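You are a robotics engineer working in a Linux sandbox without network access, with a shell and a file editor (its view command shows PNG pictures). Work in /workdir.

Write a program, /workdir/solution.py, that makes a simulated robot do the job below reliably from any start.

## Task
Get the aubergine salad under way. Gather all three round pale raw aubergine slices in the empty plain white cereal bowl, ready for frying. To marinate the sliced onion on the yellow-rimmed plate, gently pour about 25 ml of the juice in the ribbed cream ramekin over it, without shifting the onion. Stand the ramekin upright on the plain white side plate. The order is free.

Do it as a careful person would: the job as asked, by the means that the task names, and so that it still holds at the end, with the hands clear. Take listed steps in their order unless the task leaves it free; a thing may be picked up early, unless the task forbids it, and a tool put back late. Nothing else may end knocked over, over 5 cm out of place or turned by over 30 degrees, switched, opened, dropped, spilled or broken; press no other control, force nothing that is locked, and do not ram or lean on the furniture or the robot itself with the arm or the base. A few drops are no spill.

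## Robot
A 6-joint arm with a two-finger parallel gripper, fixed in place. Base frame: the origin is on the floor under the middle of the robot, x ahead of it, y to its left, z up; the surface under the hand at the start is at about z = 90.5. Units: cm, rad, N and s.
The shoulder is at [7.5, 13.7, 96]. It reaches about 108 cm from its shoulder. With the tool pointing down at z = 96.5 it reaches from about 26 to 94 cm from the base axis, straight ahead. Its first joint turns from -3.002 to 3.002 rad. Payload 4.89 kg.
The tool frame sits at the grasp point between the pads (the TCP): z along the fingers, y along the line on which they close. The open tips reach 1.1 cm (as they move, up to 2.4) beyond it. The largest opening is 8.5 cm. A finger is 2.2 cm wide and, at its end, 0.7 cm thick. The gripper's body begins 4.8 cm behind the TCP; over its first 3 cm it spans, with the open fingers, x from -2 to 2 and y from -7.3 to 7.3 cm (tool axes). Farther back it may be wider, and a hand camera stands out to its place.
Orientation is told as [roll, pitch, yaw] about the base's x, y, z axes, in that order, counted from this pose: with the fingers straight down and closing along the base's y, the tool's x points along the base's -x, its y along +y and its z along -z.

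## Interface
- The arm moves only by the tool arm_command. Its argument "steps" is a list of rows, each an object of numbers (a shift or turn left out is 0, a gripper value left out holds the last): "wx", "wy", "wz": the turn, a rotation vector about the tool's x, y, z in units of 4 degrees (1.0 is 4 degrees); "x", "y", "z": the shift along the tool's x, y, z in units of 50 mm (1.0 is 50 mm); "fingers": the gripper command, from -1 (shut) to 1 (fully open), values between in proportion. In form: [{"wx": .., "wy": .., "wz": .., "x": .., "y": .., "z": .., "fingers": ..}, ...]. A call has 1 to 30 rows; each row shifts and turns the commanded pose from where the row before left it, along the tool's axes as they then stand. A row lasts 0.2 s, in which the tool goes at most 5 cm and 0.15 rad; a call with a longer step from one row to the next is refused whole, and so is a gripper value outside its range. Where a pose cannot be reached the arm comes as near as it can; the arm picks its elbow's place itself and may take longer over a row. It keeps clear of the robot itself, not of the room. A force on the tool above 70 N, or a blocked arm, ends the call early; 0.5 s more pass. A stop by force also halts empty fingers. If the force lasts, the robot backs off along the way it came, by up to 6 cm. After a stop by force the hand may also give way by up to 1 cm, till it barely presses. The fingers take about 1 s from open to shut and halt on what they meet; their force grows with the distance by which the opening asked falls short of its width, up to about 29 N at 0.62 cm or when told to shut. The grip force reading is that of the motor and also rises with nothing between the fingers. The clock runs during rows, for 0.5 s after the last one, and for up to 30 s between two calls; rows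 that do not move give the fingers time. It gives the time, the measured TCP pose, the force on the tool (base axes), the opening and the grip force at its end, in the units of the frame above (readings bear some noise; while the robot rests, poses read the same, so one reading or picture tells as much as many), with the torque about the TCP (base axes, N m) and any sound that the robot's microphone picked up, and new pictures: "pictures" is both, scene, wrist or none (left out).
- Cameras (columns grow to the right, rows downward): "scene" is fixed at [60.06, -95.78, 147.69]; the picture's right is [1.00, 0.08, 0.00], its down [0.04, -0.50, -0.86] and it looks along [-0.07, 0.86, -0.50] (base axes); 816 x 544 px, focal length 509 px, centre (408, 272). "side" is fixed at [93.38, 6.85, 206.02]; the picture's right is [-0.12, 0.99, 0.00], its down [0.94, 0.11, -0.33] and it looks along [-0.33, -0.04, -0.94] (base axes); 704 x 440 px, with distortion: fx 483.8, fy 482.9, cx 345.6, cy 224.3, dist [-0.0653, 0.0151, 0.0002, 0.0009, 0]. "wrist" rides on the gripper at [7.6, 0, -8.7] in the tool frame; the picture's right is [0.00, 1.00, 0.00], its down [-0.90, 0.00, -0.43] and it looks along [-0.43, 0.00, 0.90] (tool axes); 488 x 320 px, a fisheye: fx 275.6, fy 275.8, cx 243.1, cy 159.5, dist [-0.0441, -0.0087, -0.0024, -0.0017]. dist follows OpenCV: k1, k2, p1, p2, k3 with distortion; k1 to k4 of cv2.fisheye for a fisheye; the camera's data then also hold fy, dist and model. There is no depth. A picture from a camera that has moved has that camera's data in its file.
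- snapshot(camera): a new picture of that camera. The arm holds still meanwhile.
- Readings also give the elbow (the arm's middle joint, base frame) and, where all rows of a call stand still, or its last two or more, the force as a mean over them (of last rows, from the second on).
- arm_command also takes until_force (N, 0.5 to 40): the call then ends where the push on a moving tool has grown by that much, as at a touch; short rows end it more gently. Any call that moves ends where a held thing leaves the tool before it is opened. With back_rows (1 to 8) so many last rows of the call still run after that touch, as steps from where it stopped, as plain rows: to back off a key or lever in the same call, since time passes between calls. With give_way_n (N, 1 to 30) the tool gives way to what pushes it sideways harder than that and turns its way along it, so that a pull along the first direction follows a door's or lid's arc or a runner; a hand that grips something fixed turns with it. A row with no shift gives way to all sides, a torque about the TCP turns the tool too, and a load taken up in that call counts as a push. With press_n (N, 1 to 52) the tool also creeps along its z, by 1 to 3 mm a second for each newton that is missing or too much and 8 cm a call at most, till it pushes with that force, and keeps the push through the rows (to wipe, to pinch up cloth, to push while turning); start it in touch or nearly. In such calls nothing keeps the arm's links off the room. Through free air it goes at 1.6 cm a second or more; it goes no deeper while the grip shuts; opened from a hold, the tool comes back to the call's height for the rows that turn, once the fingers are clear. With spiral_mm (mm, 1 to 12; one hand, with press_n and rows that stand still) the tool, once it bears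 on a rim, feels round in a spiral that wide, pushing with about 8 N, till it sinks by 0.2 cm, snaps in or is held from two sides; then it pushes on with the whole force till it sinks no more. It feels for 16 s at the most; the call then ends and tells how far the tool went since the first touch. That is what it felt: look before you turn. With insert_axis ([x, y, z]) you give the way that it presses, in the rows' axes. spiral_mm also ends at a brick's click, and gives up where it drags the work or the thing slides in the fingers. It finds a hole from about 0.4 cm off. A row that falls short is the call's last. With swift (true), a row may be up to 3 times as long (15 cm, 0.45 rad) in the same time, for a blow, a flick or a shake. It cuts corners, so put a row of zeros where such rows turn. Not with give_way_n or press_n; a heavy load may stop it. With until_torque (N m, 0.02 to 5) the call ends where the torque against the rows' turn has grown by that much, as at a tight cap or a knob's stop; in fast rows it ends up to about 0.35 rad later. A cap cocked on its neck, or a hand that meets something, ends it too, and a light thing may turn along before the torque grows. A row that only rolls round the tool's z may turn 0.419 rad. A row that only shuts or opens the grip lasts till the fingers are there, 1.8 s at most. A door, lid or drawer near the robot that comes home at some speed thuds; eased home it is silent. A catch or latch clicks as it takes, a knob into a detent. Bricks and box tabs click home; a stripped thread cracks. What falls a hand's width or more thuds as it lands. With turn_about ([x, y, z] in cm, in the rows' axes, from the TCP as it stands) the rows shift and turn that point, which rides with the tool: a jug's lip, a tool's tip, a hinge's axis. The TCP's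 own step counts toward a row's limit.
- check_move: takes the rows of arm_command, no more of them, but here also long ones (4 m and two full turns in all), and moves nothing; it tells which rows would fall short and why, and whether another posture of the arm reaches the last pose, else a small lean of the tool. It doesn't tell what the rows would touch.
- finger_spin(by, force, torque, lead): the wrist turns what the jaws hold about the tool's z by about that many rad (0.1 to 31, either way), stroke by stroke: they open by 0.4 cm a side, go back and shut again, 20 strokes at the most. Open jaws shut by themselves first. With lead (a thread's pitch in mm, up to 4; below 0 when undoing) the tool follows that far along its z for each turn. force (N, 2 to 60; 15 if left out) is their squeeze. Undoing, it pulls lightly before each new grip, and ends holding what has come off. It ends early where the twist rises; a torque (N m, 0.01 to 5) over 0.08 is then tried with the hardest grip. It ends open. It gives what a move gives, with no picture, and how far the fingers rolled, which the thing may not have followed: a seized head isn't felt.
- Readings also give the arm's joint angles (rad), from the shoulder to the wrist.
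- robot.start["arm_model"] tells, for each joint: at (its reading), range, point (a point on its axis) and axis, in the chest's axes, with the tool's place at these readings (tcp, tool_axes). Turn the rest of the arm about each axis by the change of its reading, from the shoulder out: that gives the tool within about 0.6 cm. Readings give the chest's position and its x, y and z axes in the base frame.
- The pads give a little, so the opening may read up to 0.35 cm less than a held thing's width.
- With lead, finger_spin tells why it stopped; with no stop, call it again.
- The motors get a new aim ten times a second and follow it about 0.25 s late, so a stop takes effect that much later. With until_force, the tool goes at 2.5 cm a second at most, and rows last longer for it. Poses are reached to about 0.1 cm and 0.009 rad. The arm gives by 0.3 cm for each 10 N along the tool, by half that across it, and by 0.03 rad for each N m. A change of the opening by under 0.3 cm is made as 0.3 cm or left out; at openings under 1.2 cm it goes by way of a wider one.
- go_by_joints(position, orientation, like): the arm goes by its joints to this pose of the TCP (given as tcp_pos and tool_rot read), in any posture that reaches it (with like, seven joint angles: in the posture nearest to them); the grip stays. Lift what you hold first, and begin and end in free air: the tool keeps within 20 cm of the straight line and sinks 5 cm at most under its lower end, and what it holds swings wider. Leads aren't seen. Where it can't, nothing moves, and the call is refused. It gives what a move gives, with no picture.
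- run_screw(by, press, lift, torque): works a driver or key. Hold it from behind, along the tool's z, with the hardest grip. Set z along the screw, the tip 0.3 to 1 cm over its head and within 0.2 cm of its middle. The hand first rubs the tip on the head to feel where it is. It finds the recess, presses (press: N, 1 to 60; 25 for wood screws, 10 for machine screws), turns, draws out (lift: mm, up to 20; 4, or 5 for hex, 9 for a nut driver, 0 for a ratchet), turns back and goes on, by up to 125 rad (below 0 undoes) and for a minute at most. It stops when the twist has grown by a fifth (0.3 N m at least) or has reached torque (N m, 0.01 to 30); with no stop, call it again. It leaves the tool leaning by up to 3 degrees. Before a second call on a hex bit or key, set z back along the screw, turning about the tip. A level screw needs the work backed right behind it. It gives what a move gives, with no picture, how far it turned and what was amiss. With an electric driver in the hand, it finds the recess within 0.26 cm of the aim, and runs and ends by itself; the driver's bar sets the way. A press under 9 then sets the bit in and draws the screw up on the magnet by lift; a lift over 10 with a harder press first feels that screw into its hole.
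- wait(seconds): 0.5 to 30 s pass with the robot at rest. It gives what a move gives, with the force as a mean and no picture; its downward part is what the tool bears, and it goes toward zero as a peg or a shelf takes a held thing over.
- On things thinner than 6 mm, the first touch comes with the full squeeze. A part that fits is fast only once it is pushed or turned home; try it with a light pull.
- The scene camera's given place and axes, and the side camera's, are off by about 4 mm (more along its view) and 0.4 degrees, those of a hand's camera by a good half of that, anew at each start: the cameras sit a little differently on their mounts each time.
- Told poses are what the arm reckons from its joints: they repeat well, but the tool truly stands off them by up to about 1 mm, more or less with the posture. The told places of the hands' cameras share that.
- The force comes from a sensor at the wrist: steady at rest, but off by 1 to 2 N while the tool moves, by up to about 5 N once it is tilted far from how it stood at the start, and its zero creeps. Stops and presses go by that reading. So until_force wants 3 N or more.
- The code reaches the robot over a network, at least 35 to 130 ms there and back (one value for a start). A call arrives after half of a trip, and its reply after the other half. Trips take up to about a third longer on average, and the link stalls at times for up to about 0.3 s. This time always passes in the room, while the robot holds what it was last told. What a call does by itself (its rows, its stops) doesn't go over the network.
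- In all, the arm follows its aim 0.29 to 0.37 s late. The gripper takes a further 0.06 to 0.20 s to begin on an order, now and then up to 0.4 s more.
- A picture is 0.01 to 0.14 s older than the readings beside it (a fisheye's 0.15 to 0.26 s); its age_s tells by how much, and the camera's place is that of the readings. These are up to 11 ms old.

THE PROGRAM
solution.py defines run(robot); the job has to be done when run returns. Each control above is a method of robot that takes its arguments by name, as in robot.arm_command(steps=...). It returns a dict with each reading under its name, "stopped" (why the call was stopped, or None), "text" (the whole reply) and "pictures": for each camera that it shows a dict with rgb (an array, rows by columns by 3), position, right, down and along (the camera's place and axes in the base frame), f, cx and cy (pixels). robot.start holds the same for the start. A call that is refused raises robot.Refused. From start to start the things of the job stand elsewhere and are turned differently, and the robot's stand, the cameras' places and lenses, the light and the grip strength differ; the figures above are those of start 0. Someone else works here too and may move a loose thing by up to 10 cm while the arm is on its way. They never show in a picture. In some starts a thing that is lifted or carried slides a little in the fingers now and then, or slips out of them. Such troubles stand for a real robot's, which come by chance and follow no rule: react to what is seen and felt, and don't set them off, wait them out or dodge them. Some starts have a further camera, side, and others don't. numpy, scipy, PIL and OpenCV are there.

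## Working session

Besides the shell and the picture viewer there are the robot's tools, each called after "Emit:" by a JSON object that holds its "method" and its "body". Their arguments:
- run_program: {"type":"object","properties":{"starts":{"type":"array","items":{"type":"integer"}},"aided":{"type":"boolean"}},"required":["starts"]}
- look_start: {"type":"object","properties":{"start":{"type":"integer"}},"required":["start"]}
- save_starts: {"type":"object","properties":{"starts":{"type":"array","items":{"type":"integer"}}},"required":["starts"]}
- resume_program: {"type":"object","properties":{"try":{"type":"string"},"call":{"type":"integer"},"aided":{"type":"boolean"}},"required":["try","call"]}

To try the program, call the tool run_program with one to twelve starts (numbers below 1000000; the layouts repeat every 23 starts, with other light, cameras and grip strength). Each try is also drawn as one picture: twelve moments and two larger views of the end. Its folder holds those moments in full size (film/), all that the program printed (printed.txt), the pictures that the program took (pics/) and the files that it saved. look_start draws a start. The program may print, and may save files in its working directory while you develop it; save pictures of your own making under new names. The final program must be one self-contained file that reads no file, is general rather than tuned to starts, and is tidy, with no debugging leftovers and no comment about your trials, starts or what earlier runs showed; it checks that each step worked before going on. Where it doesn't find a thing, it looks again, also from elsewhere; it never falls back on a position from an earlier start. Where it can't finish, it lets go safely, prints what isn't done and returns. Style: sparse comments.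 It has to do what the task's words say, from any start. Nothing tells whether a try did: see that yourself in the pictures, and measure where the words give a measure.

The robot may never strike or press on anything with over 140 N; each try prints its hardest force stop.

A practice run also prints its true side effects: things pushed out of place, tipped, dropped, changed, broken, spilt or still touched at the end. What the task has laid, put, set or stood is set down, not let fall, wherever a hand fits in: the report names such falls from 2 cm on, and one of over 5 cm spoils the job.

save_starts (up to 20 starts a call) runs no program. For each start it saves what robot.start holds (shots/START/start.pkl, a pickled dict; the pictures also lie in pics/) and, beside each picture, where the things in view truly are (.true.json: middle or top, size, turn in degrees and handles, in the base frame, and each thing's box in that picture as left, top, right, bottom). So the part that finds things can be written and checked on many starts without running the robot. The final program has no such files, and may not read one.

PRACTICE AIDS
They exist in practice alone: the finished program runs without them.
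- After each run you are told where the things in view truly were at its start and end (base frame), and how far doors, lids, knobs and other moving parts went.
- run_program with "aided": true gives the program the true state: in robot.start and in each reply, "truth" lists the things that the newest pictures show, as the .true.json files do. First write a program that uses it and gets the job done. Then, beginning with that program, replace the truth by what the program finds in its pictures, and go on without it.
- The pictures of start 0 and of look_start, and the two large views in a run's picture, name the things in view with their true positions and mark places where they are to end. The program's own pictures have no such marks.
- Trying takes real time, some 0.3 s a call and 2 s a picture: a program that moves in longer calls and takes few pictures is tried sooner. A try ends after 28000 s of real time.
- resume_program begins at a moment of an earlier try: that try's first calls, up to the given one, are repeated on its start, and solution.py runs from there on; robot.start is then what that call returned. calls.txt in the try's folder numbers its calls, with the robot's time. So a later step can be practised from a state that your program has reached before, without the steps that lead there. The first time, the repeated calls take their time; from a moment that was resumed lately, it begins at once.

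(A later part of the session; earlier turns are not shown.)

```bash
cd /workdir && ls && wc -l src/*.py && cat build.sh && cat src/a_head.py src/b_view.py src/c_find.py
```

```text
build.sh
dev
pics
runs
shots
solution.py
src
start0
   65 src/a_head.py
  128 src/b_view.py
   93 src/c_find.py
  124 src/d_cup.py
   86 src/e_arm.py
  456 src/f_job.py
  952 total
#!/bin/sh
cd /workdir
if [ "$1" = dev ]; then cat src/*.py dev/hook.py > solution.py; else cat src/*.py | grep -v '# DEV$' > solution.py; fi
python3 -c "import ast;ast.parse(open('solution.py').read())" && wc -l solution.py
"""Aubergine slices into the bowl, 25 ml of juice over the onion, the ramekin onto the side plate."""
import copy
from collections import namedtuple

import cv2
import numpy as np
from scipy.ndimage import gaussian_filter1d, map_coordinates, maximum_filter
from scipy.optimize import brentq, least_squares
from scipy.spatial.transform import Rotation

DOWN = np.diag([-1.0, 1.0, -1.0])
UP = np.array([0.0, 0.0, 1.0])
COUNTER = 90.5
AREA = ((25.0, 105.0), (-70.0, 80.0))
OPEN = 8.5
PORTION = 25.0

Dish = namedtuple('Dish', 'radius height')
DISHES = {
    'ramekin': Dish(4.47, 4.6),
    'bowl': Dish(7.45, 6.8),
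    'side plate': Dish(9.95, 2.0),
    'onion plate': Dish(11.6, 2.6),
    'other dish': Dish(8.1, 4.6),
}
SLICE_COUNT = 3
SLICE_AXES = np.array([5.15, 4.13])
SLICE_THICKNESS = 0.6
Slice = namedtuple('Slice', 'xy yaw axes')


class Unfinished(Exception):
    """A step cannot be done."""


class Retry(Exception):
    """A grasp missed or the held thing is gone; the step starts over."""


def turn(axis, angle):
    return Rotation.from_rotvec(np.asarray(axis, float) * angle).as_matrix()


def unit(v):
    return v / (np.linalg.norm(v, axis=-1, keepdims=True) + 1e-12)


def at(xy, z):
    return np.array([xy[0], xy[1], z], float)


def gap(a, b):
    return float(np.hypot(a[0] - b[0], a[1] - b[1]))


def spokes(count):
    angle = np.arange(count) * 2 * np.pi / count
    return np.stack([np.cos(angle), np.sin(angle), np.zeros(count)], -1)


def tip_reach(opening):
    """How far the finger tips stand beyond the TCP; they swing on 5.75 cm links."""
    return np.sqrt(5.75 ** 2 - (3.7 - (OPEN - opening) / 2) ** 2) - 3.3


# ---------------------------------------------------------------- pictures

class View:
    """A wrist picture with its fisheye geometry and the part that the gripper leaves free."""

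    def __init__(self, picture, tcp, rot, opening, eye_error=0.0):
        self.picture, self.tcp, self.rot = picture, tcp, rot
        self.eye = np.asarray(picture['position'], float) + eye_error * rot[:, 2]
        self.axes = np.array([picture['right'], picture['down'], picture['along']], float)
        self.rgb = cv2.GaussianBlur(np.asarray(picture['rgb'], np.float32), (0, 0), 0.7)
        self.grey = self.rgb @ np.float32([0.5, 0.4, 0.1])
        self.log_grey = 70 * np.log(self.grey + 20)
        self.free = self._free_pixels(opening)

    def project(self, points):
        pic = self.picture
        x, y, z = np.moveaxis((np.asarray(points, float) - self.eye) @ self.axes.T, -1, 0)
        r = np.hypot(x, y) + 1e-9
        angle = np.minimum(np.arctan2(r, z), 1.3)
        scale = angle * np.polyval([*pic['dist'][::-1], 1.0], angle ** 2) / r
        return np.stack([pic['f'] * x * scale + pic['cx'], pic['fy'] * y * scale + pic['cy']], -1)

    def _free_pixels(self, opening):
        y, tip = opening / 2, tip_reach(opening)
        parts = [(1.1, [(y, tip), (y + 0.75, tip), (y + 0.75, tip - 3.8), (y, tip - 3.8)]),
                 (0.7, [(y + 0.7, tip - 0.3), (y + 1.4, tip - 2.4), (y + 1.4, tip - 4.4), (y, tip - 4.4)]),
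                 (1.9, [(y + 0.1, tip - 4.3), (y + 1.3, tip - 4.3), (2.2, -7.8), (0, -7.8)]),
                 (1.1, [(y + 1, tip - 4.7), (y + 3.1, tip - 4.8), (7, -7.5), (3, -7.5)]),
                 (3.0, [(0, -6.2), (4, -6.2), (4, -8), (0, -8)])]
        hand = np.zeros(self.grey.shape, np.uint8)
        for half, outline in parts:
            for side in (-1, 1):
                corners = np.array([(x, side * a, b) for x in (-half, half) for a, b in outline])
                pixels = self.project(self.tcp + corners @ self.rot.T)
                cv2.fillConvexPoly(hand, cv2.convexHull(np.int32(np.round(pixels))), 1)
        rows, cols = hand.shape
        v, u = np.indices(hand.shape)
        free = (np.hypot(u - cols / 2, v - rows / 2) < 0.54 * cols) & (u > 1) & (v > 1)
        return np.uint8(free & (u < cols - 2) & (v < rows - 2) & (cv2.dilate(hand, np.ones((11, 11))) == 0))

    def without(self, points):
        """The same view with a held thing, given by points of its hull, blanked out."""
        other = copy.copy(self)
        other.free = self.free.copy()
        hull = cv2.convexHull(np.int32(np.round(self.project(points))))
        cv2.fillConvexPoly(other.free, hull, 0)
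        cv2.polylines(other.free, [hull], True, 0, 9)
        return other

    def sees(self, pixels):
        return map_coordinates(self.free, [pixels[..., 1], pixels[..., 0]], order=0) > 0

    def colours(self, points):
        """The colours at those of the points that are in sight."""
        pixels = self.project(np.reshape(points, (-1, 3)))
        pixels = np.int32(np.round(pixels[self.sees(pixels)]))
        return self.rgb[pixels[:, 1], pixels[:, 0]]

    def edges(self, image, points, outward, reach):
        """Near each point, the best step from bright to dark along outward: pixel, normal, height."""
        pixels = self.project(points)
        along = self.project(points + 0.02 * outward[0]) - pixels
        normal = unit(along[:, ::-1] * [1, -1])
        normal *= np.sign(np.sum(normal * (self.project(points + 0.02 * outward[1]) - pixels), 1))[:, None]
        steps = np.arange(-reach - 2, reach + 2.1, 0.5)
        line = pixels[:, None] + steps[:, None] * normal[:, None]
        profile = map_coordinates(image, [line[..., 1], line[..., 0]], order=1, mode='nearest')
        fall = -gaussian_filter1d(profile, 1.5, axis=1, order=1, mode='nearest') * 2 * self.sees(line)
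        best = 3 + np.argmax((fall * (1 - 0.4 * (steps / steps[-1]) ** 2))[:, 3:-3], 1)
        a, b, c = (fall[np.arange(len(best)), best + k] for k in (-1, 0, 1))
        shift = np.clip(0.5 * (a - c) / np.minimum(a - 2 * b + c, -1e-6), -1, 1)
        found = pixels + (steps[best] + 0.5 * shift)[:, None] * normal
        return found, normal, np.where(self.sees(pixels) & (np.minimum(a, c) > 0), b, 0.0)


def ring_peaks(view, z, radius, area, count, sign=1):
    """Middles of bright discs (dark ones with sign -1) in the plane at height z, the best first."""
    cell, width = 0.25, 0.33
    xs, ys = (np.arange(low - radius, high + radius, cell) for low, high in area)
    x, y = np.meshgrid(xs, ys, indexing='ij')
    pixels = np.float32(view.project(np.stack([x, y, np.full_like(x, z)], -1)))
    seen = np.float32(view.sees(pixels))
    plan = cv2.GaussianBlur(cv2.remap(view.log_grey, pixels, None, cv2.INTER_LINEAR), (0, 0), 1.0)
    gx, gy = np.gradient(plan)
    weight = sign * seen / (np.hypot(gx, gy) + 4.0)
    k = np.arange(-int((radius + 1) / cell), int((radius + 1) / cell) + 1) * cell
    kx, ky = np.meshgrid(k, k, indexing='ij')
    r = np.hypot(kx, ky) + 1e-6
    ring = np.exp(-0.5 * ((r - radius) / width) ** 2)
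    ring /= ring.sum()

    def spread(image, kernel):
        return cv2.filter2D(np.float32(image), -1, np.float32(kernel), borderType=cv2.BORDER_CONSTANT)

    score = -spread(gx * weight, ring * kx / r) - spread(gy * weight, ring * ky / r)
    score /= np.maximum(spread(seen, ring), 0.6)
    i, j = np.nonzero((score == maximum_filter(score, int(2.5 / cell))) & (score > 0.2))
    order = np.argsort(-score[i, j])[:count]
    return [np.array([xs[i[n]], ys[j[n]]]) for n in order]


def fit_outline(view, shape, guess, slack, reaches):
    """Fits a level closed curve to edges; gives its values, the share in sight and the share on an edge."""
    values = np.array(guess, float)
    for reach in reaches:
        points = shape(values)
        tangent = unit(np.roll(points, -1, 0) - np.roll(points, 1, 0))
        image = view.grey if reach == reaches[-1] else view.log_grey
        found, normal, height = view.edges(image, points, (tangent, np.cross(tangent, UP)), reach)
        good = height > 4
        if good.sum() < 12:
            return values, 0.0, 0.0

        def misfit(v):
            return np.sum((view.project(shape(v)) - found) * normal, 1)

        values = least_squares(lambda v: np.r_[misfit(v)[good], (v - guess) / slack], values,
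                               loss='cauchy', f_scale=max(0.7, reach / 4), max_nfev=20).x
    seen = view.sees(view.project(shape(values)))
    return values, seen.mean(), np.sum(seen & good & (abs(misfit(values)) < 1.3)) / max(seen.sum(), 1)


def around(xy, reach):
    return (xy[0] - reach, xy[0] + reach), (xy[1] - reach, xy[1] + reach)


def ring_colours(view, xy, z, radii):
    return view.colours(at(xy, z) + np.multiply.outer(radii, spokes(48)))


def yellowness(colours):
    red, green, blue = np.median(colours, 0)
    return (red + green - 2 * blue) / 2 / max((red + green + blue) / 3, 1.0)


def looks_like(view, kind, xy):
    """Tells the dishes apart by the brightness, evenness and colour of their middle, flank and brim."""
    radius, height = DISHES[kind]
    middle, flank, brim, rim = (ring_colours(view, xy, COUNTER + height, np.linspace(a, b, 5) * radius)
                                for a, b in ((0, 0.45), (0.5, 0.7), (0.78, 0.88), (0.92, 0.96)))
    if min(len(flank), len(brim), len(rim)) < 20:
        return False
    white = max(np.percentile(part.mean(1), 85) for part in (flank, brim, rim))

    def light(part):
        return np.median(part.mean(1)) / white

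    def even(part):
        low, high = np.percentile(part.mean(1), [15, 85])
        return low / max(high, 1.0)

    yellow_brim = yellowness(brim) - yellowness(flank) > 0.07
    plain = light(flank) + even(flank) - abs(yellowness(flank))
    if kind == 'ramekin':
        if len(middle) < 20:
            return False
        red, green, _ = np.median(middle, 0)
        return light(middle) < 0.68 and even(middle) > 0.5 and red < 1.17 * green
    if kind == 'bowl':
        return plain > 1.0 and light(brim) > 0.55 and abs(yellowness(flank)) < 0.3
    if kind == 'side plate':
        return light(flank) > 0.72 and even(flank) > 0.6 and not yellow_brim and abs(yellowness(flank)) < 0.3
    if kind == 'onion plate':
        return light(brim) > 0.65 and yellow_brim
    return plain < 0.9


def find_dish(view, kind, near=None):
    """The middle of that dish's rim and how well it shows, or None; near is where it was seen last."""
    radius, height = DISHES[kind]
    area, in_sight = (AREA, 0.7) if near is None else (around(near, 12), 0.2)
    z = COUNTER + height - 0.1
    best = None
    for xy in ring_peaks(view, z, radius, area, 4):
        distance = np.linalg.norm(at(xy, z) - view.eye)
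        rim = (radius + 0.002 * distance) * spokes(90)
        values, seen, sharp = fit_outline(view, lambda v: v + rim, at(xy, z), np.array([3, 3, 0.02 * distance]),
                                          (np.clip(round(300 / distance), 6, 18), 5, 3))
        misfit = abs(values[2] - z) / (0.8 + 0.035 * (view.eye[2] - z))
        if seen < in_sight or sharp < (0.65 if kind == 'ramekin' else 0.8) or misfit > 1:
            continue
        quality = seen * sharp * (1 - 0.3 * misfit) * ((view.eye[2] - z) / distance) ** 2
        if looks_like(view, kind, values) and (best is None or quality > best[1]):
            best = values[:2], quality
    return best


def oval(values, z, count=48):
    angle = np.arange(count) * 2 * np.pi / count
    radius = values[2] + values[3] * np.cos(2 * angle) + values[4] * np.sin(2 * angle)
    return at(values, z) + radius[:, None] * spokes(count)


def find_slices(view, area=AREA, in_sight=0.8):
    """Pale, sharply edged ovals of a slice's size on the dark counter."""
    radius, z = SLICE_AXES.sum() / 4, COUNTER + SLICE_THICKNESS
    found = []
    for xy in ring_peaks(view, z, radius, area, 14):
        inside = ring_colours(view, xy, z, np.linspace(0.2, 1.4, 4))
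        outside = ring_colours(view, xy, z, [3.2, 3.5])
        if len(inside) < 60 or len(outside) < 25:
            continue
        low, usual, high = np.percentile(inside.mean(1), [10, 40, 90])
        ground = np.median(outside.mean(1))
        if low < 0.55 * high or ground > 0.58 * usual or not -0.08 < yellowness(inside) < 0.5:
            continue
        distance = np.linalg.norm(at(xy, z) - view.eye)
        values, seen, sharp = fit_outline(view, lambda v: oval(v, z), [*xy, radius, 0, 0],
                                          np.array([2, 2, 0.5, 0.5, 0.5]), (max(4, round(190 / distance)), 3))
        stretch = np.hypot(values[3], values[4])
        sized = abs(values[2] / radius - 1) < 0.08 + 0.7 / (view.eye[2] - z)
        if seen < in_sight or sharp < 0.8 or not sized or not 0.1 < stretch < 0.4:
            continue
        blur = 0.012 * distance
        inner, outer = (view.colours(oval(values + [0, 0, step, 0, 0], z)).mean(1) for step in (-blur, blur))
        if min(len(inner), len(outer)) < 12 or np.median(inner) - np.median(outer) < 0.6 * (low - ground):
            continue
        if all(gap(values, other.xy) > 2 for other in found):
            found.append(Slice(values[:2], np.arctan2(values[4], values[3]) / 2,
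                               2 * (values[2] + np.array([stretch, -stretch]))))
    return found
```

```bash
cd /workdir && cat src/e_arm.py src/f_job.py
```

```text
# ---------------------------------------------------------------- moving

class Arm:
    def __init__(self, robot):
        self.robot = robot
        self.least_opening = None
        self.eye_error = 0.0
        self.note(robot.start)

    def note(self, reply):
        """Keeps the readings; while something is held, fingers that close in mean that it is gone."""
        self.tcp = np.array(reply['tcp_pos'], float)
        self.rot = Rotation.from_euler('xyz', reply['tool_rot']).as_matrix() @ DOWN
        self.opening, self.squeeze = reply['gripper_width'], reply['finger_force']
        if self.least_opening is not None and (self.opening < self.least_opening or self.squeeze < 0.35):
            self.least_opening = None
            raise Retry('it slipped out of the fingers')
        return reply.get('stopped')

    def rows(self, poses):
        tcp, rot, rows = self.tcp, self.rot, []
        for next_tcp, next_rot in poses:
            shift = rot.T @ (next_tcp - tcp) / 5
            twist = Rotation.from_matrix(rot.T @ next_rot).as_rotvec() / np.radians(4)
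            rows.append(dict(zip(('x', 'y', 'z', 'wx', 'wy', 'wz'), map(float, [*shift, *twist]))))
            tcp, rot = next_tcp, next_rot
        return rows

    def follow(self, poses, opening=None, **options):
        for first in range(0, len(poses), 30):
            rows = self.rows(poses[first:first + 30])
            if opening is not None:
                rows[0]['fingers'] = 2 * opening / OPEN - 1
            stopped = self.note(self.robot.arm_command(steps=rows, **options))
            if stopped:
                return stopped
        return None

    def line(self, tcp, rot, step, eased):
        twist = Rotation.from_matrix(self.rot.T @ rot).as_rotvec()
        length = max(np.linalg.norm(tcp - self.tcp) / step, np.linalg.norm(twist) / min(0.14, 0.05 * step), 1)
        share = np.linspace(0, 1, int(np.ceil(length * (1.5 if eased else 1))) + 1)[1:]
        if eased:
            share = share ** 2 * (3 - 2 * share)
        return [(self.tcp + s * (tcp - self.tcp), self.rot @ turn(twist, s)) for s in share]

    def move(self, tcp, rot=None, step=4.8, opening=None):
        """A smooth straight move through free air, at most step cm a row."""
        rot = self.rot if rot is None else rot
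        for _ in range(2):
            stopped = self.follow(self.line(tcp, rot, step, True), opening)
            if np.linalg.norm(self.tcp - tcp) < 1.0:
                return
        raise Unfinished(stopped or f'{np.round(tcp)} is out of reach')

    def lower(self, tcp, rot=None, step=0.5, force=5):
        """Goes slowly towards tcp and tells whether it met something."""
        poses = self.line(tcp, self.rot if rot is None else rot, step, False)
        return bool(self.follow(poses, until_force=force))

    def grip(self, opening):
        self.least_opening = None
        self.note(self.robot.arm_command(steps=[{'fingers': 2 * opening / OPEN - 1}, {'x': 0.0}, {'x': 0.0}]))

    def wait(self, seconds):
        self.note(self.robot.wait(seconds=seconds))

    def look(self):
        self.wait(0.5)
        picture = self.robot.snapshot(camera='wrist')['pictures']['wrist']
        return View(picture, self.tcp, self.rot, self.opening, self.eye_error)


def hand_points(tcp, rot, opening):
    y, tip = opening / 2, tip_reach(opening)
    tiers = ((1.1, y + 0.75, tip), (1.1, y + 1.4, tip - 2.4), (2.0, y + 3.2, tip - 4.3), (2.0, 7.3, -4.8))
    return tcp + np.array([(x, share * span, z) for half, span, z in tiers for x in (-half, 0, half)
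                           for share in np.linspace(-1, 1, 9)]) @ rot.T


def room(points, things):
    """The least gap between the points and things that are given as (middle, radius, height)."""
    return min((np.maximum(np.linalg.norm(points[:, :2] - xy, axis=1) - radius, points[:, 2] - COUNTER - height).min()
                for xy, radius, height in things), default=np.inf)


# ---------------------------------------------------------------- the job

LOOKOUTS = [(54, -25, 127), (54, 8, 127), (54, 40, 127)]
MORE_LOOKOUTS = [(45, 52, 118), (42, 22, 116), (42, -5, 116), (45, -40, 118), (68, -18, 118), (72, 6, 118),
                 (66, 32, 118)]
OVER_DISHES = COUNTER + DISHES['bowl'].height + 1.3
CUP_HEIGHT = DISHES['ramekin'].height
PLATE_FLOOR, BOWL_FLOOR = COUNTER + 0.5, COUNTER + 0.7
PINCH_OPENING = 2.4
DRIP_SPOT = np.array([0.7, -3.7])


class Cook:
    def __init__(self, robot):
        self.arm = Arm(robot)
        self.dishes, self.slices, self.misses = {}, [], []
        self.held = self.home = None
        self.gathered = self.lost_over_bowl = 0
        self.cup = self.first_hold = None
        self.poured_ml = self.tilt_error = 0.0
        self.ml_before_pour = None

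    # ------------------------------------------------------------ getting about

    def look(self):
        """A view without the held thing in it."""
        view = self.arm.look()
        if self.held == 'ramekin':
            self.follow_slide(view)
            return view.without(self.held_cup().hull())
        if self.held == 'slice':
            return view.without(view.tcp + view.rot[:, 2] * (tip_reach(self.arm.opening) - 0.5) + 2.8 * spokes(16))
        return view

    def travel(self, tcp, rot, opening=None):
        """Up, across above the tallest dish, and down."""
        arm = self.arm
        hang, step = {None: (4.0, 4.8), 'slice': (2.4, 3.0), 'ramekin': (5.3, 2.4)}[self.held]
        if gap(tcp, arm.tcp) > 2.5:
            height = OVER_DISHES + hang
            if arm.tcp[2] < height - 0.5:
                arm.move(at(arm.tcp, height), step=step / 2)
            if tcp[2] < height - 0.5:
                arm.move(at(tcp, height), rot, step, opening)
        arm.move(tcp, rot, step / 2 if gap(tcp, arm.tcp) < 2.5 else step, opening)

    def survey(self, enough, near=None, at_least=1):
        """Looks over the counter, first round about near, until enough() holds."""
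        spots = LOOKOUTS[::-1 if self.arm.tcp[1] > LOOKOUTS[1][1] else 1] + MORE_LOOKOUTS
        if near is not None:
            spots.insert(0, at(unit(near) * np.clip(np.hypot(*near) - 3, 40, 78), 115))
        quality, sightings = {}, []
        for count, spot in enumerate(spots, 1):
            if self.held == 'ramekin':
                self.travel(np.array(spot, float), self.cup_pose(UP, 0.0)[1])
            else:
                self.travel(np.array(spot, float), turn([0, 1, 0], 0.15) @ DOWN, None if self.held else OPEN)
            view = self.look()
            for kind in DISHES:
                found = find_dish(view, kind)
                if found and found[1] > quality.get(kind, 0):
                    self.dishes[kind], quality[kind] = found
            sightings += [(gap(seen.xy, view.eye), seen) for seen in find_slices(view)]
            self.slices = []
            for _, seen in sorted(sightings, key=lambda sighting: sighting[0]):
                in_dish = any(gap(seen.xy, xy) < DISHES[kind].radius - 1 for kind, xy in self.dishes.items())
                if not in_dish and all(gap(seen.xy, other.xy) > 3.5 for other in self.slices):
                    self.slices.append(seen)
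            print('  survey', self.dishes, [s.xy for s in self.slices])  # DEV
            if count >= at_least and enough():
                return True
        return False

    def spot(self, view, kind):
        """Takes that dish's place from a close view; tells how far it is from where it was believed to be."""
        before = self.dishes[kind]
        if kind == 'ramekin':
            cup = find_cup(view, before)
            found = cup and [cup.top[:2]]
        else:
            found = find_dish(view, kind, before)
        print('  spot', kind, before, found)  # DEV
        if not found:
            return np.inf
        self.dishes[kind] = found[0]
        return gap(found[0], before)

    def place_of(self, kind, lost=False):
        near = self.dishes.pop(kind) if lost else None
        if kind not in self.dishes and not self.survey(lambda: kind in self.dishes, near):
            raise Unfinished(f'the {kind} is nowhere to be seen')
        return self.dishes[kind]

    def hover(self, kind, pose, opening=None):
        """Goes to pose(middle of that dish) and follows the dish until a look from there agrees."""
        off = 0.0
        for _ in range(6):
            self.travel(*pose(self.place_of(kind, lost=off == np.inf)), opening)
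            view = self.look()
            off = self.spot(view, kind)
            if off < 1.2:
                return view
        raise Unfinished(f'the {kind} cannot be made out from close by')

    def roomy_yaw(self, place, opening, liked, aim):
        """The turn of the hand, near the liked one, that leaves the fingers room beside the things round aim."""
        things = [(xy, *DISHES[kind]) for kind, xy in self.dishes.items()]
        things += [(other.xy, SLICE_AXES[0] / 2, SLICE_THICKNESS) for other in self.slices]
        things = [thing for thing in things if gap(thing[0], aim) > 3]
        yaws = np.r_[np.clip(np.arctan(np.tan(liked)), -1.55, 1.55), np.linspace(-1.55, 1.55, 37)]
        gaps = np.array([room(hand_points(place(yaw), turn(UP, yaw) @ DOWN, opening), things) for yaw in yaws])
        best = np.argmax(np.minimum(gaps, 1.4) - 0.6 * abs(np.sin(yaws - liked)) - 0.01 * abs(yaws))
        if gaps[best] < 0.2:
            raise Retry('there is no room for the fingers')
        return yaws[best]

    def back_off(self):
        """Rises with empty fingers, opened no wider than is needed to leave what lies between them."""
        arm = self.arm
        self.held = self.cup = arm.least_opening = None
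        if arm.tcp[2] < OVER_DISHES + 3:
            arm.grip(np.clip(arm.opening + 0.5, PINCH_OPENING, OPEN))
            arm.move(at(arm.tcp, OVER_DISHES + 5), step=2.0)

    # ------------------------------------------------------------ slices

    def misses_at(self, seen):
        return sum(gap(seen.xy, xy) < 2 for xy in self.misses)

    def all_slices_known(self):
        return self.gathered + sum(self.misses_at(seen) < 2 for seen in self.slices) >= SLICE_COUNT

    def slice_grip(self, target):
        """Across the slice's narrow side if there is room, and turned another way after a miss."""
        liked = target.yaw + (0.0, 0.0, 0.4, -0.4, 1.57)[self.misses_at(target) % 5]
        yaw = self.roomy_yaw(lambda _: at(target.xy, COUNTER + 2.2), 6.0, liked, target.xy)
        width = np.hypot(*(SLICE_AXES * [np.sin(yaw - target.yaw), np.cos(yaw - target.yaw)]))
        return turn(UP, yaw) @ DOWN, width

    def refind(self, view, target, reach):
        found = find_slices(view, around(target.xy, reach), in_sight=0.6)
        if not found:
            raise Retry('it is not where it was')
        return min(found, key=lambda seen: gap(seen.xy, target.xy))

    def take_slice(self, target):
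        arm = self.arm
        for _ in range(4):
            rot, width = self.slice_grip(target)
            self.travel(at(target.xy, OVER_DISHES + 5), rot, width + 1.5)
            view, before = self.look(), target
            target = self.refind(view, target, 12)
            if gap(target.xy, before.xy) < 1.5:
                break
        self.slices = [other for other in self.slices if gap(other.xy, target.xy) > 3]
        for kind in [kind for kind, xy in self.dishes.items() if gap(xy, target.xy) < DISHES[kind].radius + 12]:
            self.spot(view, kind)
        rot, width = self.slice_grip(target)
        arm.move(at(target.xy, OVER_DISHES + 2.5), rot, 3.0, width + 1.5)
        if arm.lower(at(target.xy, COUNTER + tip_reach(width + 1.5) + 1.4), rot):
            raise Retry('something is in the way of the fingers')
        target = self.refind(self.look(), target, 3)
        if gap(target.xy, arm.tcp) > 1.0:
            raise Retry('it is not between the fingers')
        arm.move(at(target.xy, arm.tcp[2]), rot, 0.5)
        if arm.lower(at(target.xy, COUNTER + tip_reach(width) + 0.1), rot, 0.15, 4):
            raise Retry('the fingers met something')
        # The flesh is soft and the fingers make no small steps, so each slightly tighter grip starts from a loose one.
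        for asked in np.arange(width - 0.23, SLICE_AXES[1] - 0.6, -0.1):
            arm.grip(asked + 0.4)
            arm.grip(asked)
            if arm.squeeze > 1.2:
                break
        else:
            raise Retry('the fingers closed on nothing')
        self.held, self.home, arm.least_opening = 'slice', arm.tcp, asked - 0.2
        arm.move(arm.tcp + 2 * UP, step=0.6)

    def lay_slice(self):
        arm = self.arm
        rot, pile = arm.rot, SLICE_THICKNESS * (self.gathered + self.lost_over_bowl)
        height = BOWL_FLOOR + pile + tip_reach(arm.opening) + 0.5
        for _ in range(4):
            self.hover('bowl', lambda xy: (at(xy, OVER_DISHES + 2.6), rot))
            middle = self.dishes['bowl']
            arm.move(at(middle, arm.tcp[2]), rot, 1.0)
            if not arm.lower(at(middle, height + 0.8), rot, force=4):
                arm.lower(at(middle, height), rot, 0.1, 3)
            if arm.tcp[2] < height + 1.5:
                break
            arm.move(at(arm.tcp, OVER_DISHES + 2.6), step=1.0)
        else:
            raise Unfinished('the way into the bowl is blocked')
        arm.grip(arm.opening + 0.9)
        self.held, laid = None, arm.tcp - tip_reach(arm.opening) * UP
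        arm.move(at(laid, OVER_DISHES + 5), step=2.0)
        view = self.look()
        bowl = self.place_of('bowl', lost=self.spot(view, 'bowl') == np.inf)
        flesh = yellowness(ring_colours(view, laid, laid[2] + 0.4, [0.4, 0.8, 1.2]))
        china = yellowness(ring_colours(view, laid, COUNTER + 4.5, [5.0, 5.5]))
        print('  laid', laid, bowl, flesh, china)  # DEV
        if gap(laid, bowl) > 4 or flesh < china + 0.03:
            self.lost_over_bowl += 1
            raise Retry('it does not show in the bowl')

    def gather_slices(self):
        for _ in range(5 * SLICE_COUNT):
            if self.gathered >= SLICE_COUNT:
                return
            if not self.slices:
                self.survey(self.all_slices_known)
            if not self.slices:
                break
            order = [(self.misses_at(seen), gap(seen.xy, self.arm.tcp)) for seen in self.slices]
            target = self.slices.pop(order.index(min(order)))
            try:
                self.take_slice(target)
                self.lay_slice()
                self.gathered += 1
            except Retry as why:
                print(f'A slice: {why}; looking again.')
                self.misses.append(target.xy)
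                if self.held and 'bowl' in self.dishes and gap(self.arm.tcp, self.dishes['bowl']) < 12:
                    self.lost_over_bowl += 1
                self.back_off()
                self.survey(self.all_slices_known, self.arm.tcp[:2])
        if self.slices or self.gathered + self.lost_over_bowl < SLICE_COUNT:
            raise Unfinished(f'only {self.gathered} of them were laid in')
        print('A slice was lost over the bowl, and none is left on the counter.')

    # ------------------------------------------------------------ ramekin

    def held_cup(self):
        return self.cup.moved(self.arm.rot, self.arm.tcp)

    def keep_in_hand(self, cup):
        self.cup = cup.moved(self.arm.rot.T, -self.arm.rot.T @ self.arm.tcp)

    def hold(self):
        """How much of the ramekin's wall is between the fingers."""
        return tip_reach(self.arm.opening) - self.cup.top[2] - Cup.WALL * self.cup.axis[1]

    def follow_slide(self, view):
        slide = slide_of(view, self.held_cup())
        print('  slide', round(slide, 2), 'hold', round(self.hold(), 2))  # DEV
        if slide > 0.33:
            self.cup.top[2] += slide

    def cup_pose(self, top, tilt):
        """The tool's pose that has the held ramekin's mouth at top and tips it away from the fingers."""
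        axis = DOWN @ self.cup.axis
        rot = turn([1, 0, 0], tilt) @ turn(unit(np.cross(axis, UP)), np.arccos(np.clip(axis[2], -1, 1))) @ DOWN
        return top - rot @ self.cup.top, rot

    def take_ramekin(self):
        """Pinches the ramekin's wall, with the finger tips above the juice."""
        arm = self.arm

        def over_wall(xy, z):
            def place(yaw, height=COUNTER + CUP_HEIGHT):
                return at(xy, height) + turn(UP, yaw)[:, 1] * Cup.WALL

            yaw = self.roomy_yaw(place, PINCH_OPENING, 0.0, xy)
            return place(yaw, z), turn(UP, yaw) @ DOWN

        self.hover('ramekin', lambda xy: over_wall(xy, OVER_DISHES + 4), PINCH_OPENING)
        xy = self.dishes['ramekin']
        on_plate = gap(xy, self.dishes.get('side plate', (0, 0))) < 6
        rim = (PLATE_FLOOR if on_plate else COUNTER) + CUP_HEIGHT
        above, rot = over_wall(xy, rim + tip_reach(PINCH_OPENING) + 0.8)
        arm.move(at(above, OVER_DISHES + 2.5), rot, 2.0)
        if arm.lower(above, rot):
            raise Retry('something is in the way of the fingers')
        cup = find_cup(self.look(), xy)
        if cup is None:
            raise Retry('it is not where it was')
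        print('  standing', cup.top, np.degrees(cup.axis)[:2], round(cup.depth, 3))  # DEV
        self.dishes['ramekin'] = cup.top[:2]
        wall = cup.top + rot[:, 1] * Cup.WALL
        if gap(wall, arm.tcp) > 1.2:
            raise Retry('it is not under the fingers')
        # The rim's known height tells how far the camera is off along the fingers.
        arm.eye_error = np.clip(arm.eye_error + cup.top[2] - rim, -0.9, 0.9)
        arm.move(at(wall, arm.tcp[2]), rot, 0.5)
        if arm.lower(at(wall, rim - np.clip(cup.depth - 0.35, 1.3, 2.5) + tip_reach(0.6)), rot, 0.3, 4):
            raise Retry('the fingers met something')
        arm.grip(0.0)
        if not 0.25 < arm.opening < 1.0:
            raise Retry('the fingers did not close on the wall')
        self.keep_in_hand(Cup(at(cup.top, rim), UP, cup.depth))
        self.cup.top[1] = -Cup.WALL
        self.held, self.home, arm.least_opening = 'ramekin', self.held_cup().top, 0.2
        self.first_hold = self.hold()
        del self.dishes['ramekin']
        arm.move(arm.tcp + 1.8 * UP, step=0.4)

    def set_down(self, floor):
        """Lowers the ramekin, level, till it stands on a floor at that height, and lets go; False if blocked."""
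        arm = self.arm
        top = at(self.held_cup().top, floor + CUP_HEIGHT)
        if self.held_cup().top[2] > top[2] + 1.4:
            arm.lower(*self.cup_pose(top + 1.2 * UP, 0.0), 0.3, 4)
        for _ in range(3):
            if not arm.lower(*self.cup_pose(top - 1.0 * UP, 0.0), 0.09, 3.5):
                raise Unfinished('nothing bears the ramekin there')
            self.look()
            print('  touch', self.held_cup().top[2] - top[2])  # DEV
            if self.held_cup().top[2] < top[2] + 0.45:
                break
        else:
            arm.move(arm.tcp + 2 * UP, step=0.5)
            return False
        self.dishes['ramekin'] = self.held_cup().top[:2]
        arm.grip(PINCH_OPENING)
        self.held = self.cup = None
        arm.move(at(arm.tcp, OVER_DISHES + 4), step=1.0)
        return True

    def with_ramekin(self, step):
        for _ in range(8):
            try:
                if self.held != 'ramekin':
                    self.take_ramekin()
                return step()
            except Retry as why:
                print(f'The ramekin: {why}; looking again.')
                if self.held == 'ramekin':
                    self.dishes['ramekin'] = self.held_cup().top[:2]
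                self.back_off()
        raise Unfinished('the ramekin cannot be kept hold of')

    def measure_juice(self):
        """The juice in the held ramekin, read against the dark counter where it was picked up."""
        for height in (1.8, 3.0, 5.0):
            self.travel(*self.cup_pose(self.home + height * UP, 0.0))
            self.arm.wait(0.8)
            view = self.arm.look()
            self.follow_slide(view)
            known = self.held_cup()
            fits = [fit_cup(view, Cup(known.top, known.axis, known.depth + more), 0.5, 0.1) for more in (0.0, 0.5)]
            cup, hits = max(fits, key=lambda fit: fit[1].sum())
            print('  measure', view.rot.T @ (cup.top - view.tcp), np.degrees(view.rot.T @ cup.axis)[:2], round(cup.depth, 3), hits, juice_ml(cup.depth, cup.lean()))  # DEV
            if hits.min() > 0.5:
                self.keep_in_hand(cup)
                return juice_ml(cup.depth, cup.lean())
        raise Unfinished("the juice's level cannot be read")

    def pour_pose(self, plate, tilt):
        """Slow juice runs down the outer wall and drips from the foot, which stays close over the heap's low side."""
        foot = at(plate + DRIP_SPOT, COUNTER + 3.3 + 1.5 * max(0.0, 1 - tilt / 0.45))
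        return self.cup_pose(foot + turn([1, 0, 0], tilt) @ [0.0, Cup.FOOT, Cup.FOOT_DEPTH], tilt)

    def tip(self, plate, tilt, degrees_a_row):
        now = self.held_cup().tilt()
        rows = 1 + int(abs(np.degrees(tilt - now)) / degrees_a_row)
        stopped = self.arm.follow([self.pour_pose(plate, t) for t in np.linspace(now, tilt, rows + 1)[1:]])
        if stopped:
            raise Unfinished(stopped)

    def pour(self, left_ml, amount):
        """Tips briskly to short of where the juice runs, then drip by drip; gives the tilt, or None if it broke off."""
        begin, end = (brim_tilt(ml) + self.tilt_error for ml in (left_ml, left_ml - amount))
        self.hover('onion plate', lambda xy: self.pour_pose(xy, 0.0))
        plate, reached = self.dishes['onion plate'], None
        stages = [(begin - 0.11, 2.0), (begin - 0.06, 0.4)]
        stages += [(tilt, 0.08) for tilt in np.linspace(begin - 0.06, end, 4)[1:]]
        for tilt, pace in stages:
            if self.hold() < 1.05 or gap(self.dishes['onion plate'], plate) > 2:
                break
            self.ml_before_pour = left_ml
            self.tip(plate, tilt, pace)
            self.spot(self.look(), 'onion plate')
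        else:
            self.arm.wait(1.0)
            reached = self.held_cup().tilt()
        self.tip(plate, 0.0, 2.5)
        return reached

    def pour_portion(self):
        """Pours a little short, reads the level, and tops up with the tilt corrected by what came out."""
        tilt = None
        for _ in range(10):
            left = self.measure_juice()
            if self.ml_before_pour is not None:
                self.poured_ml += self.ml_before_pour - left
                self.ml_before_pour = None
            if tilt is not None:
                self.tilt_error += np.clip(tilt - brim_tilt(left) - self.tilt_error, -0.08, 0.08)
                print('  poured', self.poured_ml, 'tilt', np.degrees(tilt), 'error', np.degrees(self.tilt_error))  # DEV
                tilt = None
            if self.hold() < self.first_hold - 0.45 and self.set_down(COUNTER):
                print('The ramekin slid in the fingers; taking it anew.')
                self.take_ramekin()
            elif self.poured_ml < PORTION - 3.0:
                tilt = self.pour(left, PORTION - self.poured_ml - (2.5 if self.poured_ml < 10 else 0.0))
            else:
                break
        if abs(self.poured_ml - PORTION) > 0.25 * PORTION:
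            raise Unfinished(f'{self.poured_ml:.0f} ml were poured')

    def stand_on_plate(self):
        for _ in range(4):
            self.hover('side plate', lambda xy: self.cup_pose(at(xy, COUNTER + CUP_HEIGHT + 4.0), 0.0))
            plate = self.dishes['side plate']
            self.arm.lower(*self.cup_pose(at(plate, PLATE_FLOOR + CUP_HEIGHT + 1.3), 0.0), 0.3, 4)
            if self.spot(self.look(), 'side plate') < 1.5 and self.set_down(PLATE_FLOOR):
                break
        else:
            raise Unfinished('the way down to the plate is blocked')
        view = self.look()
        cup = find_cup(view, self.dishes['ramekin'])
        if cup is None:
            raise Unfinished('it is not seen to stand upright there')
        self.spot(view.without(cup.hull()), 'side plate')
        print('  placed', cup.top, np.degrees(cup.lean()), self.dishes['side plate'])  # DEV
        if gap(cup.top, self.dishes['side plate']) > 3:
            raise Retry('it is off the middle of the plate')

    def let_go(self):
        """Puts back whatever is held and rises."""
        arm = self.arm
        try:
            if self.held == 'ramekin':
                top = self.held_cup().top
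                arm.move(*self.cup_pose(at(top, max(top[2], OVER_DISHES + CUP_HEIGHT)), 0.0), 1.0)
                self.travel(*self.cup_pose(self.home + 2 * UP, 0.0))
                if not self.set_down(self.home[2] - CUP_HEIGHT):
                    arm.lower(arm.tcp - 4 * UP, step=0.1, force=3.5)
            elif self.held == 'slice':
                self.travel(self.home + 2 * UP, arm.rot)
                arm.lower(self.home, step=0.2)
        except (Retry, Unfinished, arm.robot.Refused) as why:
            print(f'Putting it back failed: {why}.')
        self.back_off()


def run(robot):
    cook = Cook(robot)
    needed = {'ramekin', 'bowl', 'side plate', 'onion plate'}
    steps = [
        ('the counter is not looked over',
         lambda: cook.survey(lambda: needed <= set(cook.dishes) and cook.all_slices_known(), at_least=len(LOOKOUTS))),
        ('the slices are not all in the bowl', cook.gather_slices),
        ('the onion has not had its juice', lambda: cook.with_ramekin(cook.pour_portion)),
        ('the ramekin is not on the side plate', lambda: cook.with_ramekin(cook.stand_on_plate)),
        ('the hand is not drawn back', lambda: cook.travel(np.array(LOOKOUTS[0], float), DOWN, OPEN)),
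    ]
    for lack, step in steps:
        try:
            step()
        except (Unfinished, robot.Refused) as why:
            print(f'Not done: {lack} ({why}).')
            cook.let_go()
    print(f'{cook.gathered} slices laid in the bowl, {cook.poured_ml:.1f} ml of juice poured.')
```

```bash
cd /workdir && cat src/d_cup.py; cat dev/hook.py; cat dev/x4.py
```

```text
# ---------------------------------------------------------------- the ramekin and its juice

class Cup:
    """The ramekin as a body of revolution: top is the middle of its mouth, axis points up out of it.

    depth is how far below the mouth the juice's level plane crosses the axis;
    GAUGE is the ml that the ramekin holds for each cubic cm of this simple shape.
    """
    RIM, BEAD = 4.31, 0.22
    FOOT, FOOT_DEPTH, FOOT_ROUND = 4.0, 4.46, 0.3
    BORE, TAPER = 4.09, 0.1
    FLOOR = 3.8
    WALL = 4.15
    GAUGE = 1.125

    def __init__(self, top, axis=UP, depth=2.4):
        self.top, self.axis, self.depth = np.array(top, float), unit(np.array(axis, float)), depth

    def moved(self, rot, shift):
        return Cup(rot @ self.top + shift, rot @ self.axis, self.depth)

    def lean(self):
        return np.arccos(np.clip(self.axis[2], -1, 1))

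    def tilt(self):
        return np.arctan2(-self.axis[1], self.axis[2])

    def radials(self, count):
        first = unit(np.cross([0.0, 1.0, 0.0], self.axis))
        return spokes(count)[:, :2] @ np.array([first, np.cross(self.axis, first)])

    def hull(self):
        out = self.radials(24)
        return np.concatenate([self.top + (self.RIM + self.BEAD) * out,
                               self.top - DISHES['ramekin'].height * self.axis + self.WALL * out])

    def _outline(self, eye, out, radius, depth, rounding, side):
        """Where the line of sight grazes a rounded ring, on its outer (1) or inner (-1) side."""
        core = self.top + radius * out - depth * self.axis
        sight = core - eye
        normal = side * unit(np.sum(sight * out, 1)[:, None] * self.axis - (sight @ self.axis)[:, None] * out)
        return core + rounding * normal, normal

    def curves(self, eye, count=120):
        """Outer rim, inner rim, foot and shore line: points, tangents, the way to the dark side, visibility."""
        out = self.radials(count)
        level = self.top[2] - self.depth * self.axis[2]
        down = (self.top[2] + self.BORE * out[:, 2] - level) / (self.axis[2] + self.TAPER * out[:, 2])
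        shore = self.top + (self.BORE - self.TAPER * down)[:, None] * out - down[:, None] * self.axis
        outer, outer_dark = self._outline(eye, out, self.RIM, self.BEAD, self.BEAD, 1)
        inner, inner_dark = self._outline(eye, out, self.RIM, self.BEAD, self.BEAD, -1)
        foot, foot_dark = self._outline(eye, out, self.FOOT, self.FOOT_DEPTH, self.FOOT_ROUND, 1)
        facing = np.sum(unit(eye - outer) * (out - self.TAPER * self.axis), 1)
        behind = inner + (inner - eye) * ((level - inner[:, 2]) / (inner[:, 2] - eye[2]))[:, None]
        through = shore + (eye - shore) * (down / ((eye - shore) @ self.axis))[:, None]
        return (np.concatenate([outer, inner, foot, shore]), np.tile(np.cross(self.axis, out), (4, 1)),
                np.concatenate([outer_dark, inner_dark, foot_dark, -out]),
                np.array([facing < -0.04,
                          np.linalg.norm(behind - self.top + self.depth * self.axis, axis=1) < 3.6,
                          facing > 0.12,
                          np.linalg.norm(through - self.top, axis=1) < 3.85]))


def fit_cup(view, guess, shift, lean, reaches=(10, 5, 3), sink=1.0):
    """Fits place, lean and juice level; gives the cup and, for each curve, the share found on an edge."""
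    across = guess.radials(4)[:2]
    slack = np.array([shift, shift, shift, lean, lean, sink])

    def cup(v):
        return Cup(guess.top + v[:3], guess.axis + v[3:5] @ across, guess.depth + v[5])

    values = np.zeros(6)
    for reach in reaches:
        points, tangent, dark, visible = cup(values).curves(view.eye)
        found, normal, height = view.edges(view.grey, points, (tangent, dark), reach)
        visible = visible.ravel() & view.sees(view.project(points))
        weight = np.clip((height - 2) / 6, 0, 1) * visible

        def misfit(v):
            return np.sum((view.project(cup(v).curves(view.eye)[0]) - found) * normal, 1)

        values = least_squares(lambda v: np.r_[misfit(v) * weight, v / slack], values, loss='cauchy',
                               f_scale=max(0.5, reach / 5), x_scale=[1, 1, 1, 0.2, 0.2, 1], max_nfev=15).x
    hits = ((abs(misfit(values)) < 1.2) & (weight > 0)).reshape(4, -1).sum(1)
    return cup(values), hits / np.maximum(visible.reshape(4, -1).sum(1), 8)


def find_cup(view, near):
    """The upright ramekin in a close view, or None; on a white plate it shows by its dark juice."""
    radius, height = DISHES['ramekin']
    rim, area = COUNTER + height + 0.2, around(near, 12)
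    for xy in ring_peaks(view, rim, radius, area, 2) + ring_peaks(view, rim - 2, 3.7, area, 2, -1) + [near]:
        cup, (outer, _, _, shore) = fit_cup(view, Cup(at(xy, rim), depth=2.6), 0.7, 0.04, (14, 7, 4, 3))
        if min(outer, shore) > 0.6 and abs(cup.top[2] - rim) < 1.3 and cup.lean() < 0.15 and 0.6 < cup.depth < 3.9:
            return cup
    return None


def slide_of(view, cup):
    """How far the held ramekin has slid along the fingers, going by the edges of its rim and foot."""
    slides = np.arange(-0.4, 2.2, 0.05)
    scores = []
    for slide in slides:
        points, _, dark, visible = cup.moved(np.eye(3), slide * view.rot[:, 2]).curves(view.eye)
        inside, outside = (view.project(points + side * dark).reshape(4, -1, 2)[:3] for side in (-0.09, 0.09))
        bright, dim = (map_coordinates(view.grey, [p[..., 1], p[..., 0]], order=1) + 5 for p in (inside, outside))
        use = visible[:3] & view.sees(inside) & view.sees(outside)
        contrast = np.clip((bright - dim) / (bright + dim), 0, 0.3) * use
        scores.append(contrast.sum(1) / np.maximum(use.sum(1), 8) @ [0.5, 1.5, 1.0])
    return slides[np.argmax(scores)]


def juice_ml(depth, lean):
    down = (np.arange(200) + 0.5) * Cup.FLOOR / 200
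    radius = Cup.BORE - Cup.TAPER * down
    dry = np.clip((depth - down) / max(np.tan(lean), 0.01) / radius, -1, 1)
    return np.mean(radius ** 2 * (np.arccos(dry) - dry * np.sqrt(1 - dry ** 2))) * Cup.FLOOR * Cup.GAUGE


def brim_tilt(ml):
    """The tilt at which so much juice just stays in; it stands about half a mm over the lip."""
    return brentq(lambda tilt: juice_ml(Cup.WALL * np.tan(tilt) - 0.05 / np.cos(tilt), tilt) - max(ml, 1.0), 0.0, 1.5)


# ---- development logging
import pickle as _pickle, traceback as _tb, sys as _sys
np.set_printoptions(linewidth=200, precision=2, suppress=True)
_LOG = []
_TRACE = []
_print = print


def print(*a):
    line = ' '.join(str(x) for x in a)
    _TRACE.append(line)
    if not line.startswith(('#', '  ')):
        _print(line)


class _Spy:
    def __init__(s, robot):
        s.r, s.start, s.Refused, s.last, s.n = robot, robot.start, robot.Refused, robot.start, 0

    def __getattr__(s, name):
        def call(**k):
            r = getattr(s.r, name)(**k)
            s.n += 1
            who = '>'.join(f.name for f in _tb.extract_stack()[:-1] if f.name in vars(Cook) and f.name not in ('with_ramekin', 'gather_slices'))
            if name == 'snapshot':
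                _LOG.append(dict(tag=who.replace('>look', '').split('>')[-1], who=who, cam=k['camera'], pic=r['pictures'][k['camera']],
                                 state={a: b for a, b in s.last.items() if a != 'pictures'}, truth=r.get('truth'), call=s.n))
                print(f'#{s.n} pic {len(_LOG) - 1} {who}')
            elif name == 'check_move':
                print(f'#{s.n} check', r)
            else:
                s.last = r
                odd = 'reach' in r['text'] or r['stopped']
                if name != 'wait' or odd:
                    print(f"#{s.n} t{r['time_s']} {who} n{len(k.get('steps', []))} p{r['tcp_pos']} r{r['tool_rot']} F{r['force']} w{r['gripper_width']} g{r['finger_force']}",
                          ('STOP ' + str(r['stopped'])[:150]) if r['stopped'] else '', r['text'][:200] if 'reach' in r['text'] else '')
                if 'sound' in r['text'] or 'heard' in r['text']:
                    print('   TEXT', r['text'].replace('\n', ' | ')[:600])
            return r
        return call


_run = run


def run(robot):
    try:
        _run(_Spy(robot))
    finally:
        _pickle.dump(_LOG, open('log.pkl', 'wb'))
        open('trace.txt', 'w').write('\n'.join(_TRACE) + '\n')


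def _run(robot):
    cook = Cook(robot)
    arm = cook.arm
    slices = []
    for t in robot.start['truth']:
        kind = {'ramekin': 'ramekin', 'yellow-rimmed plate': 'onion plate', 'cereal bowl': 'bowl', 'side plate': 'side plate'}.get(t['name'])
        if kind:
            cook.dishes[kind] = np.array(t['centre'][:2])
        if t['name'] == 'raw aubergine slice':
            slices.append(Slice(np.array(t['centre'][:2]), np.radians(t['yaw']), SLICE_AXES))

    def f(w):
        return 2 * w / OPEN - 1

    def cmd(rows):
        r = robot.arm_command(steps=rows)
        arm.note(r)
        return r

    still = [{'x': 0.0}, {'x': 0.0}]
    for k, target in enumerate(slices):
        try:
            for _ in range(3):
                rot, width = cook.slice_grip(target)
                cook.travel(at(target.xy, OVER_DISHES + 5), rot, width + 1.5)
                target = cook.refind(cook.look(), target, 12)
            rot, width = cook.slice_grip(target)
            arm.lower(at(target.xy, COUNTER + tip_reach(width + 1.5) + 1.4), rot)
            target = cook.refind(cook.look(), target, 3)
            arm.move(at(target.xy, arm.tcp[2]), rot, 0.5)
            arm.lower(at(target.xy, COUNTER + tip_reach(width) + 0.1), rot, 0.15, 4)
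        except Retry as why:
            print(why)
            cook.back_off()
            continue
        print('slice', k, round(width, 2))
        for name, plan in PLANS[k % len(PLANS)]:
            out = []
            for n in range(5):
                for rows in plan:
                    r = cmd([{'fingers': f(w)} for w in rows] + still)
                out.append(f"{r['gripper_width']}/{r['finger_force']}{'!' if r['stopped'] else ''}")
                cmd([{'fingers': f(5.63)}])
            size = [t['size'] for t in robot.snapshot(camera='wrist')['truth'] if t['name'] == 'raw aubergine slice' and gap(t['centre'], arm.tcp) < 2]
            print('-', name, ' '.join(out), size)
        cook.back_off()


PLANS = [[('long4.0', [[4.0]]), ('long3.9', [[3.9]]), ('long3.8', [[3.8]]), ('short', [[4.3], [3.9]])],
         [('short4.0', [[4.35], [4.0]]), ('mid3.9', [[4.8], [3.9]]), ('short', [[4.3], [3.9]])],
         [('ramp3.9', [[5.2, 4.9, 4.55, 4.25, 3.9]]), ('long3.9', [[3.9]]), ('long3.7', [[3.7]])]]
```

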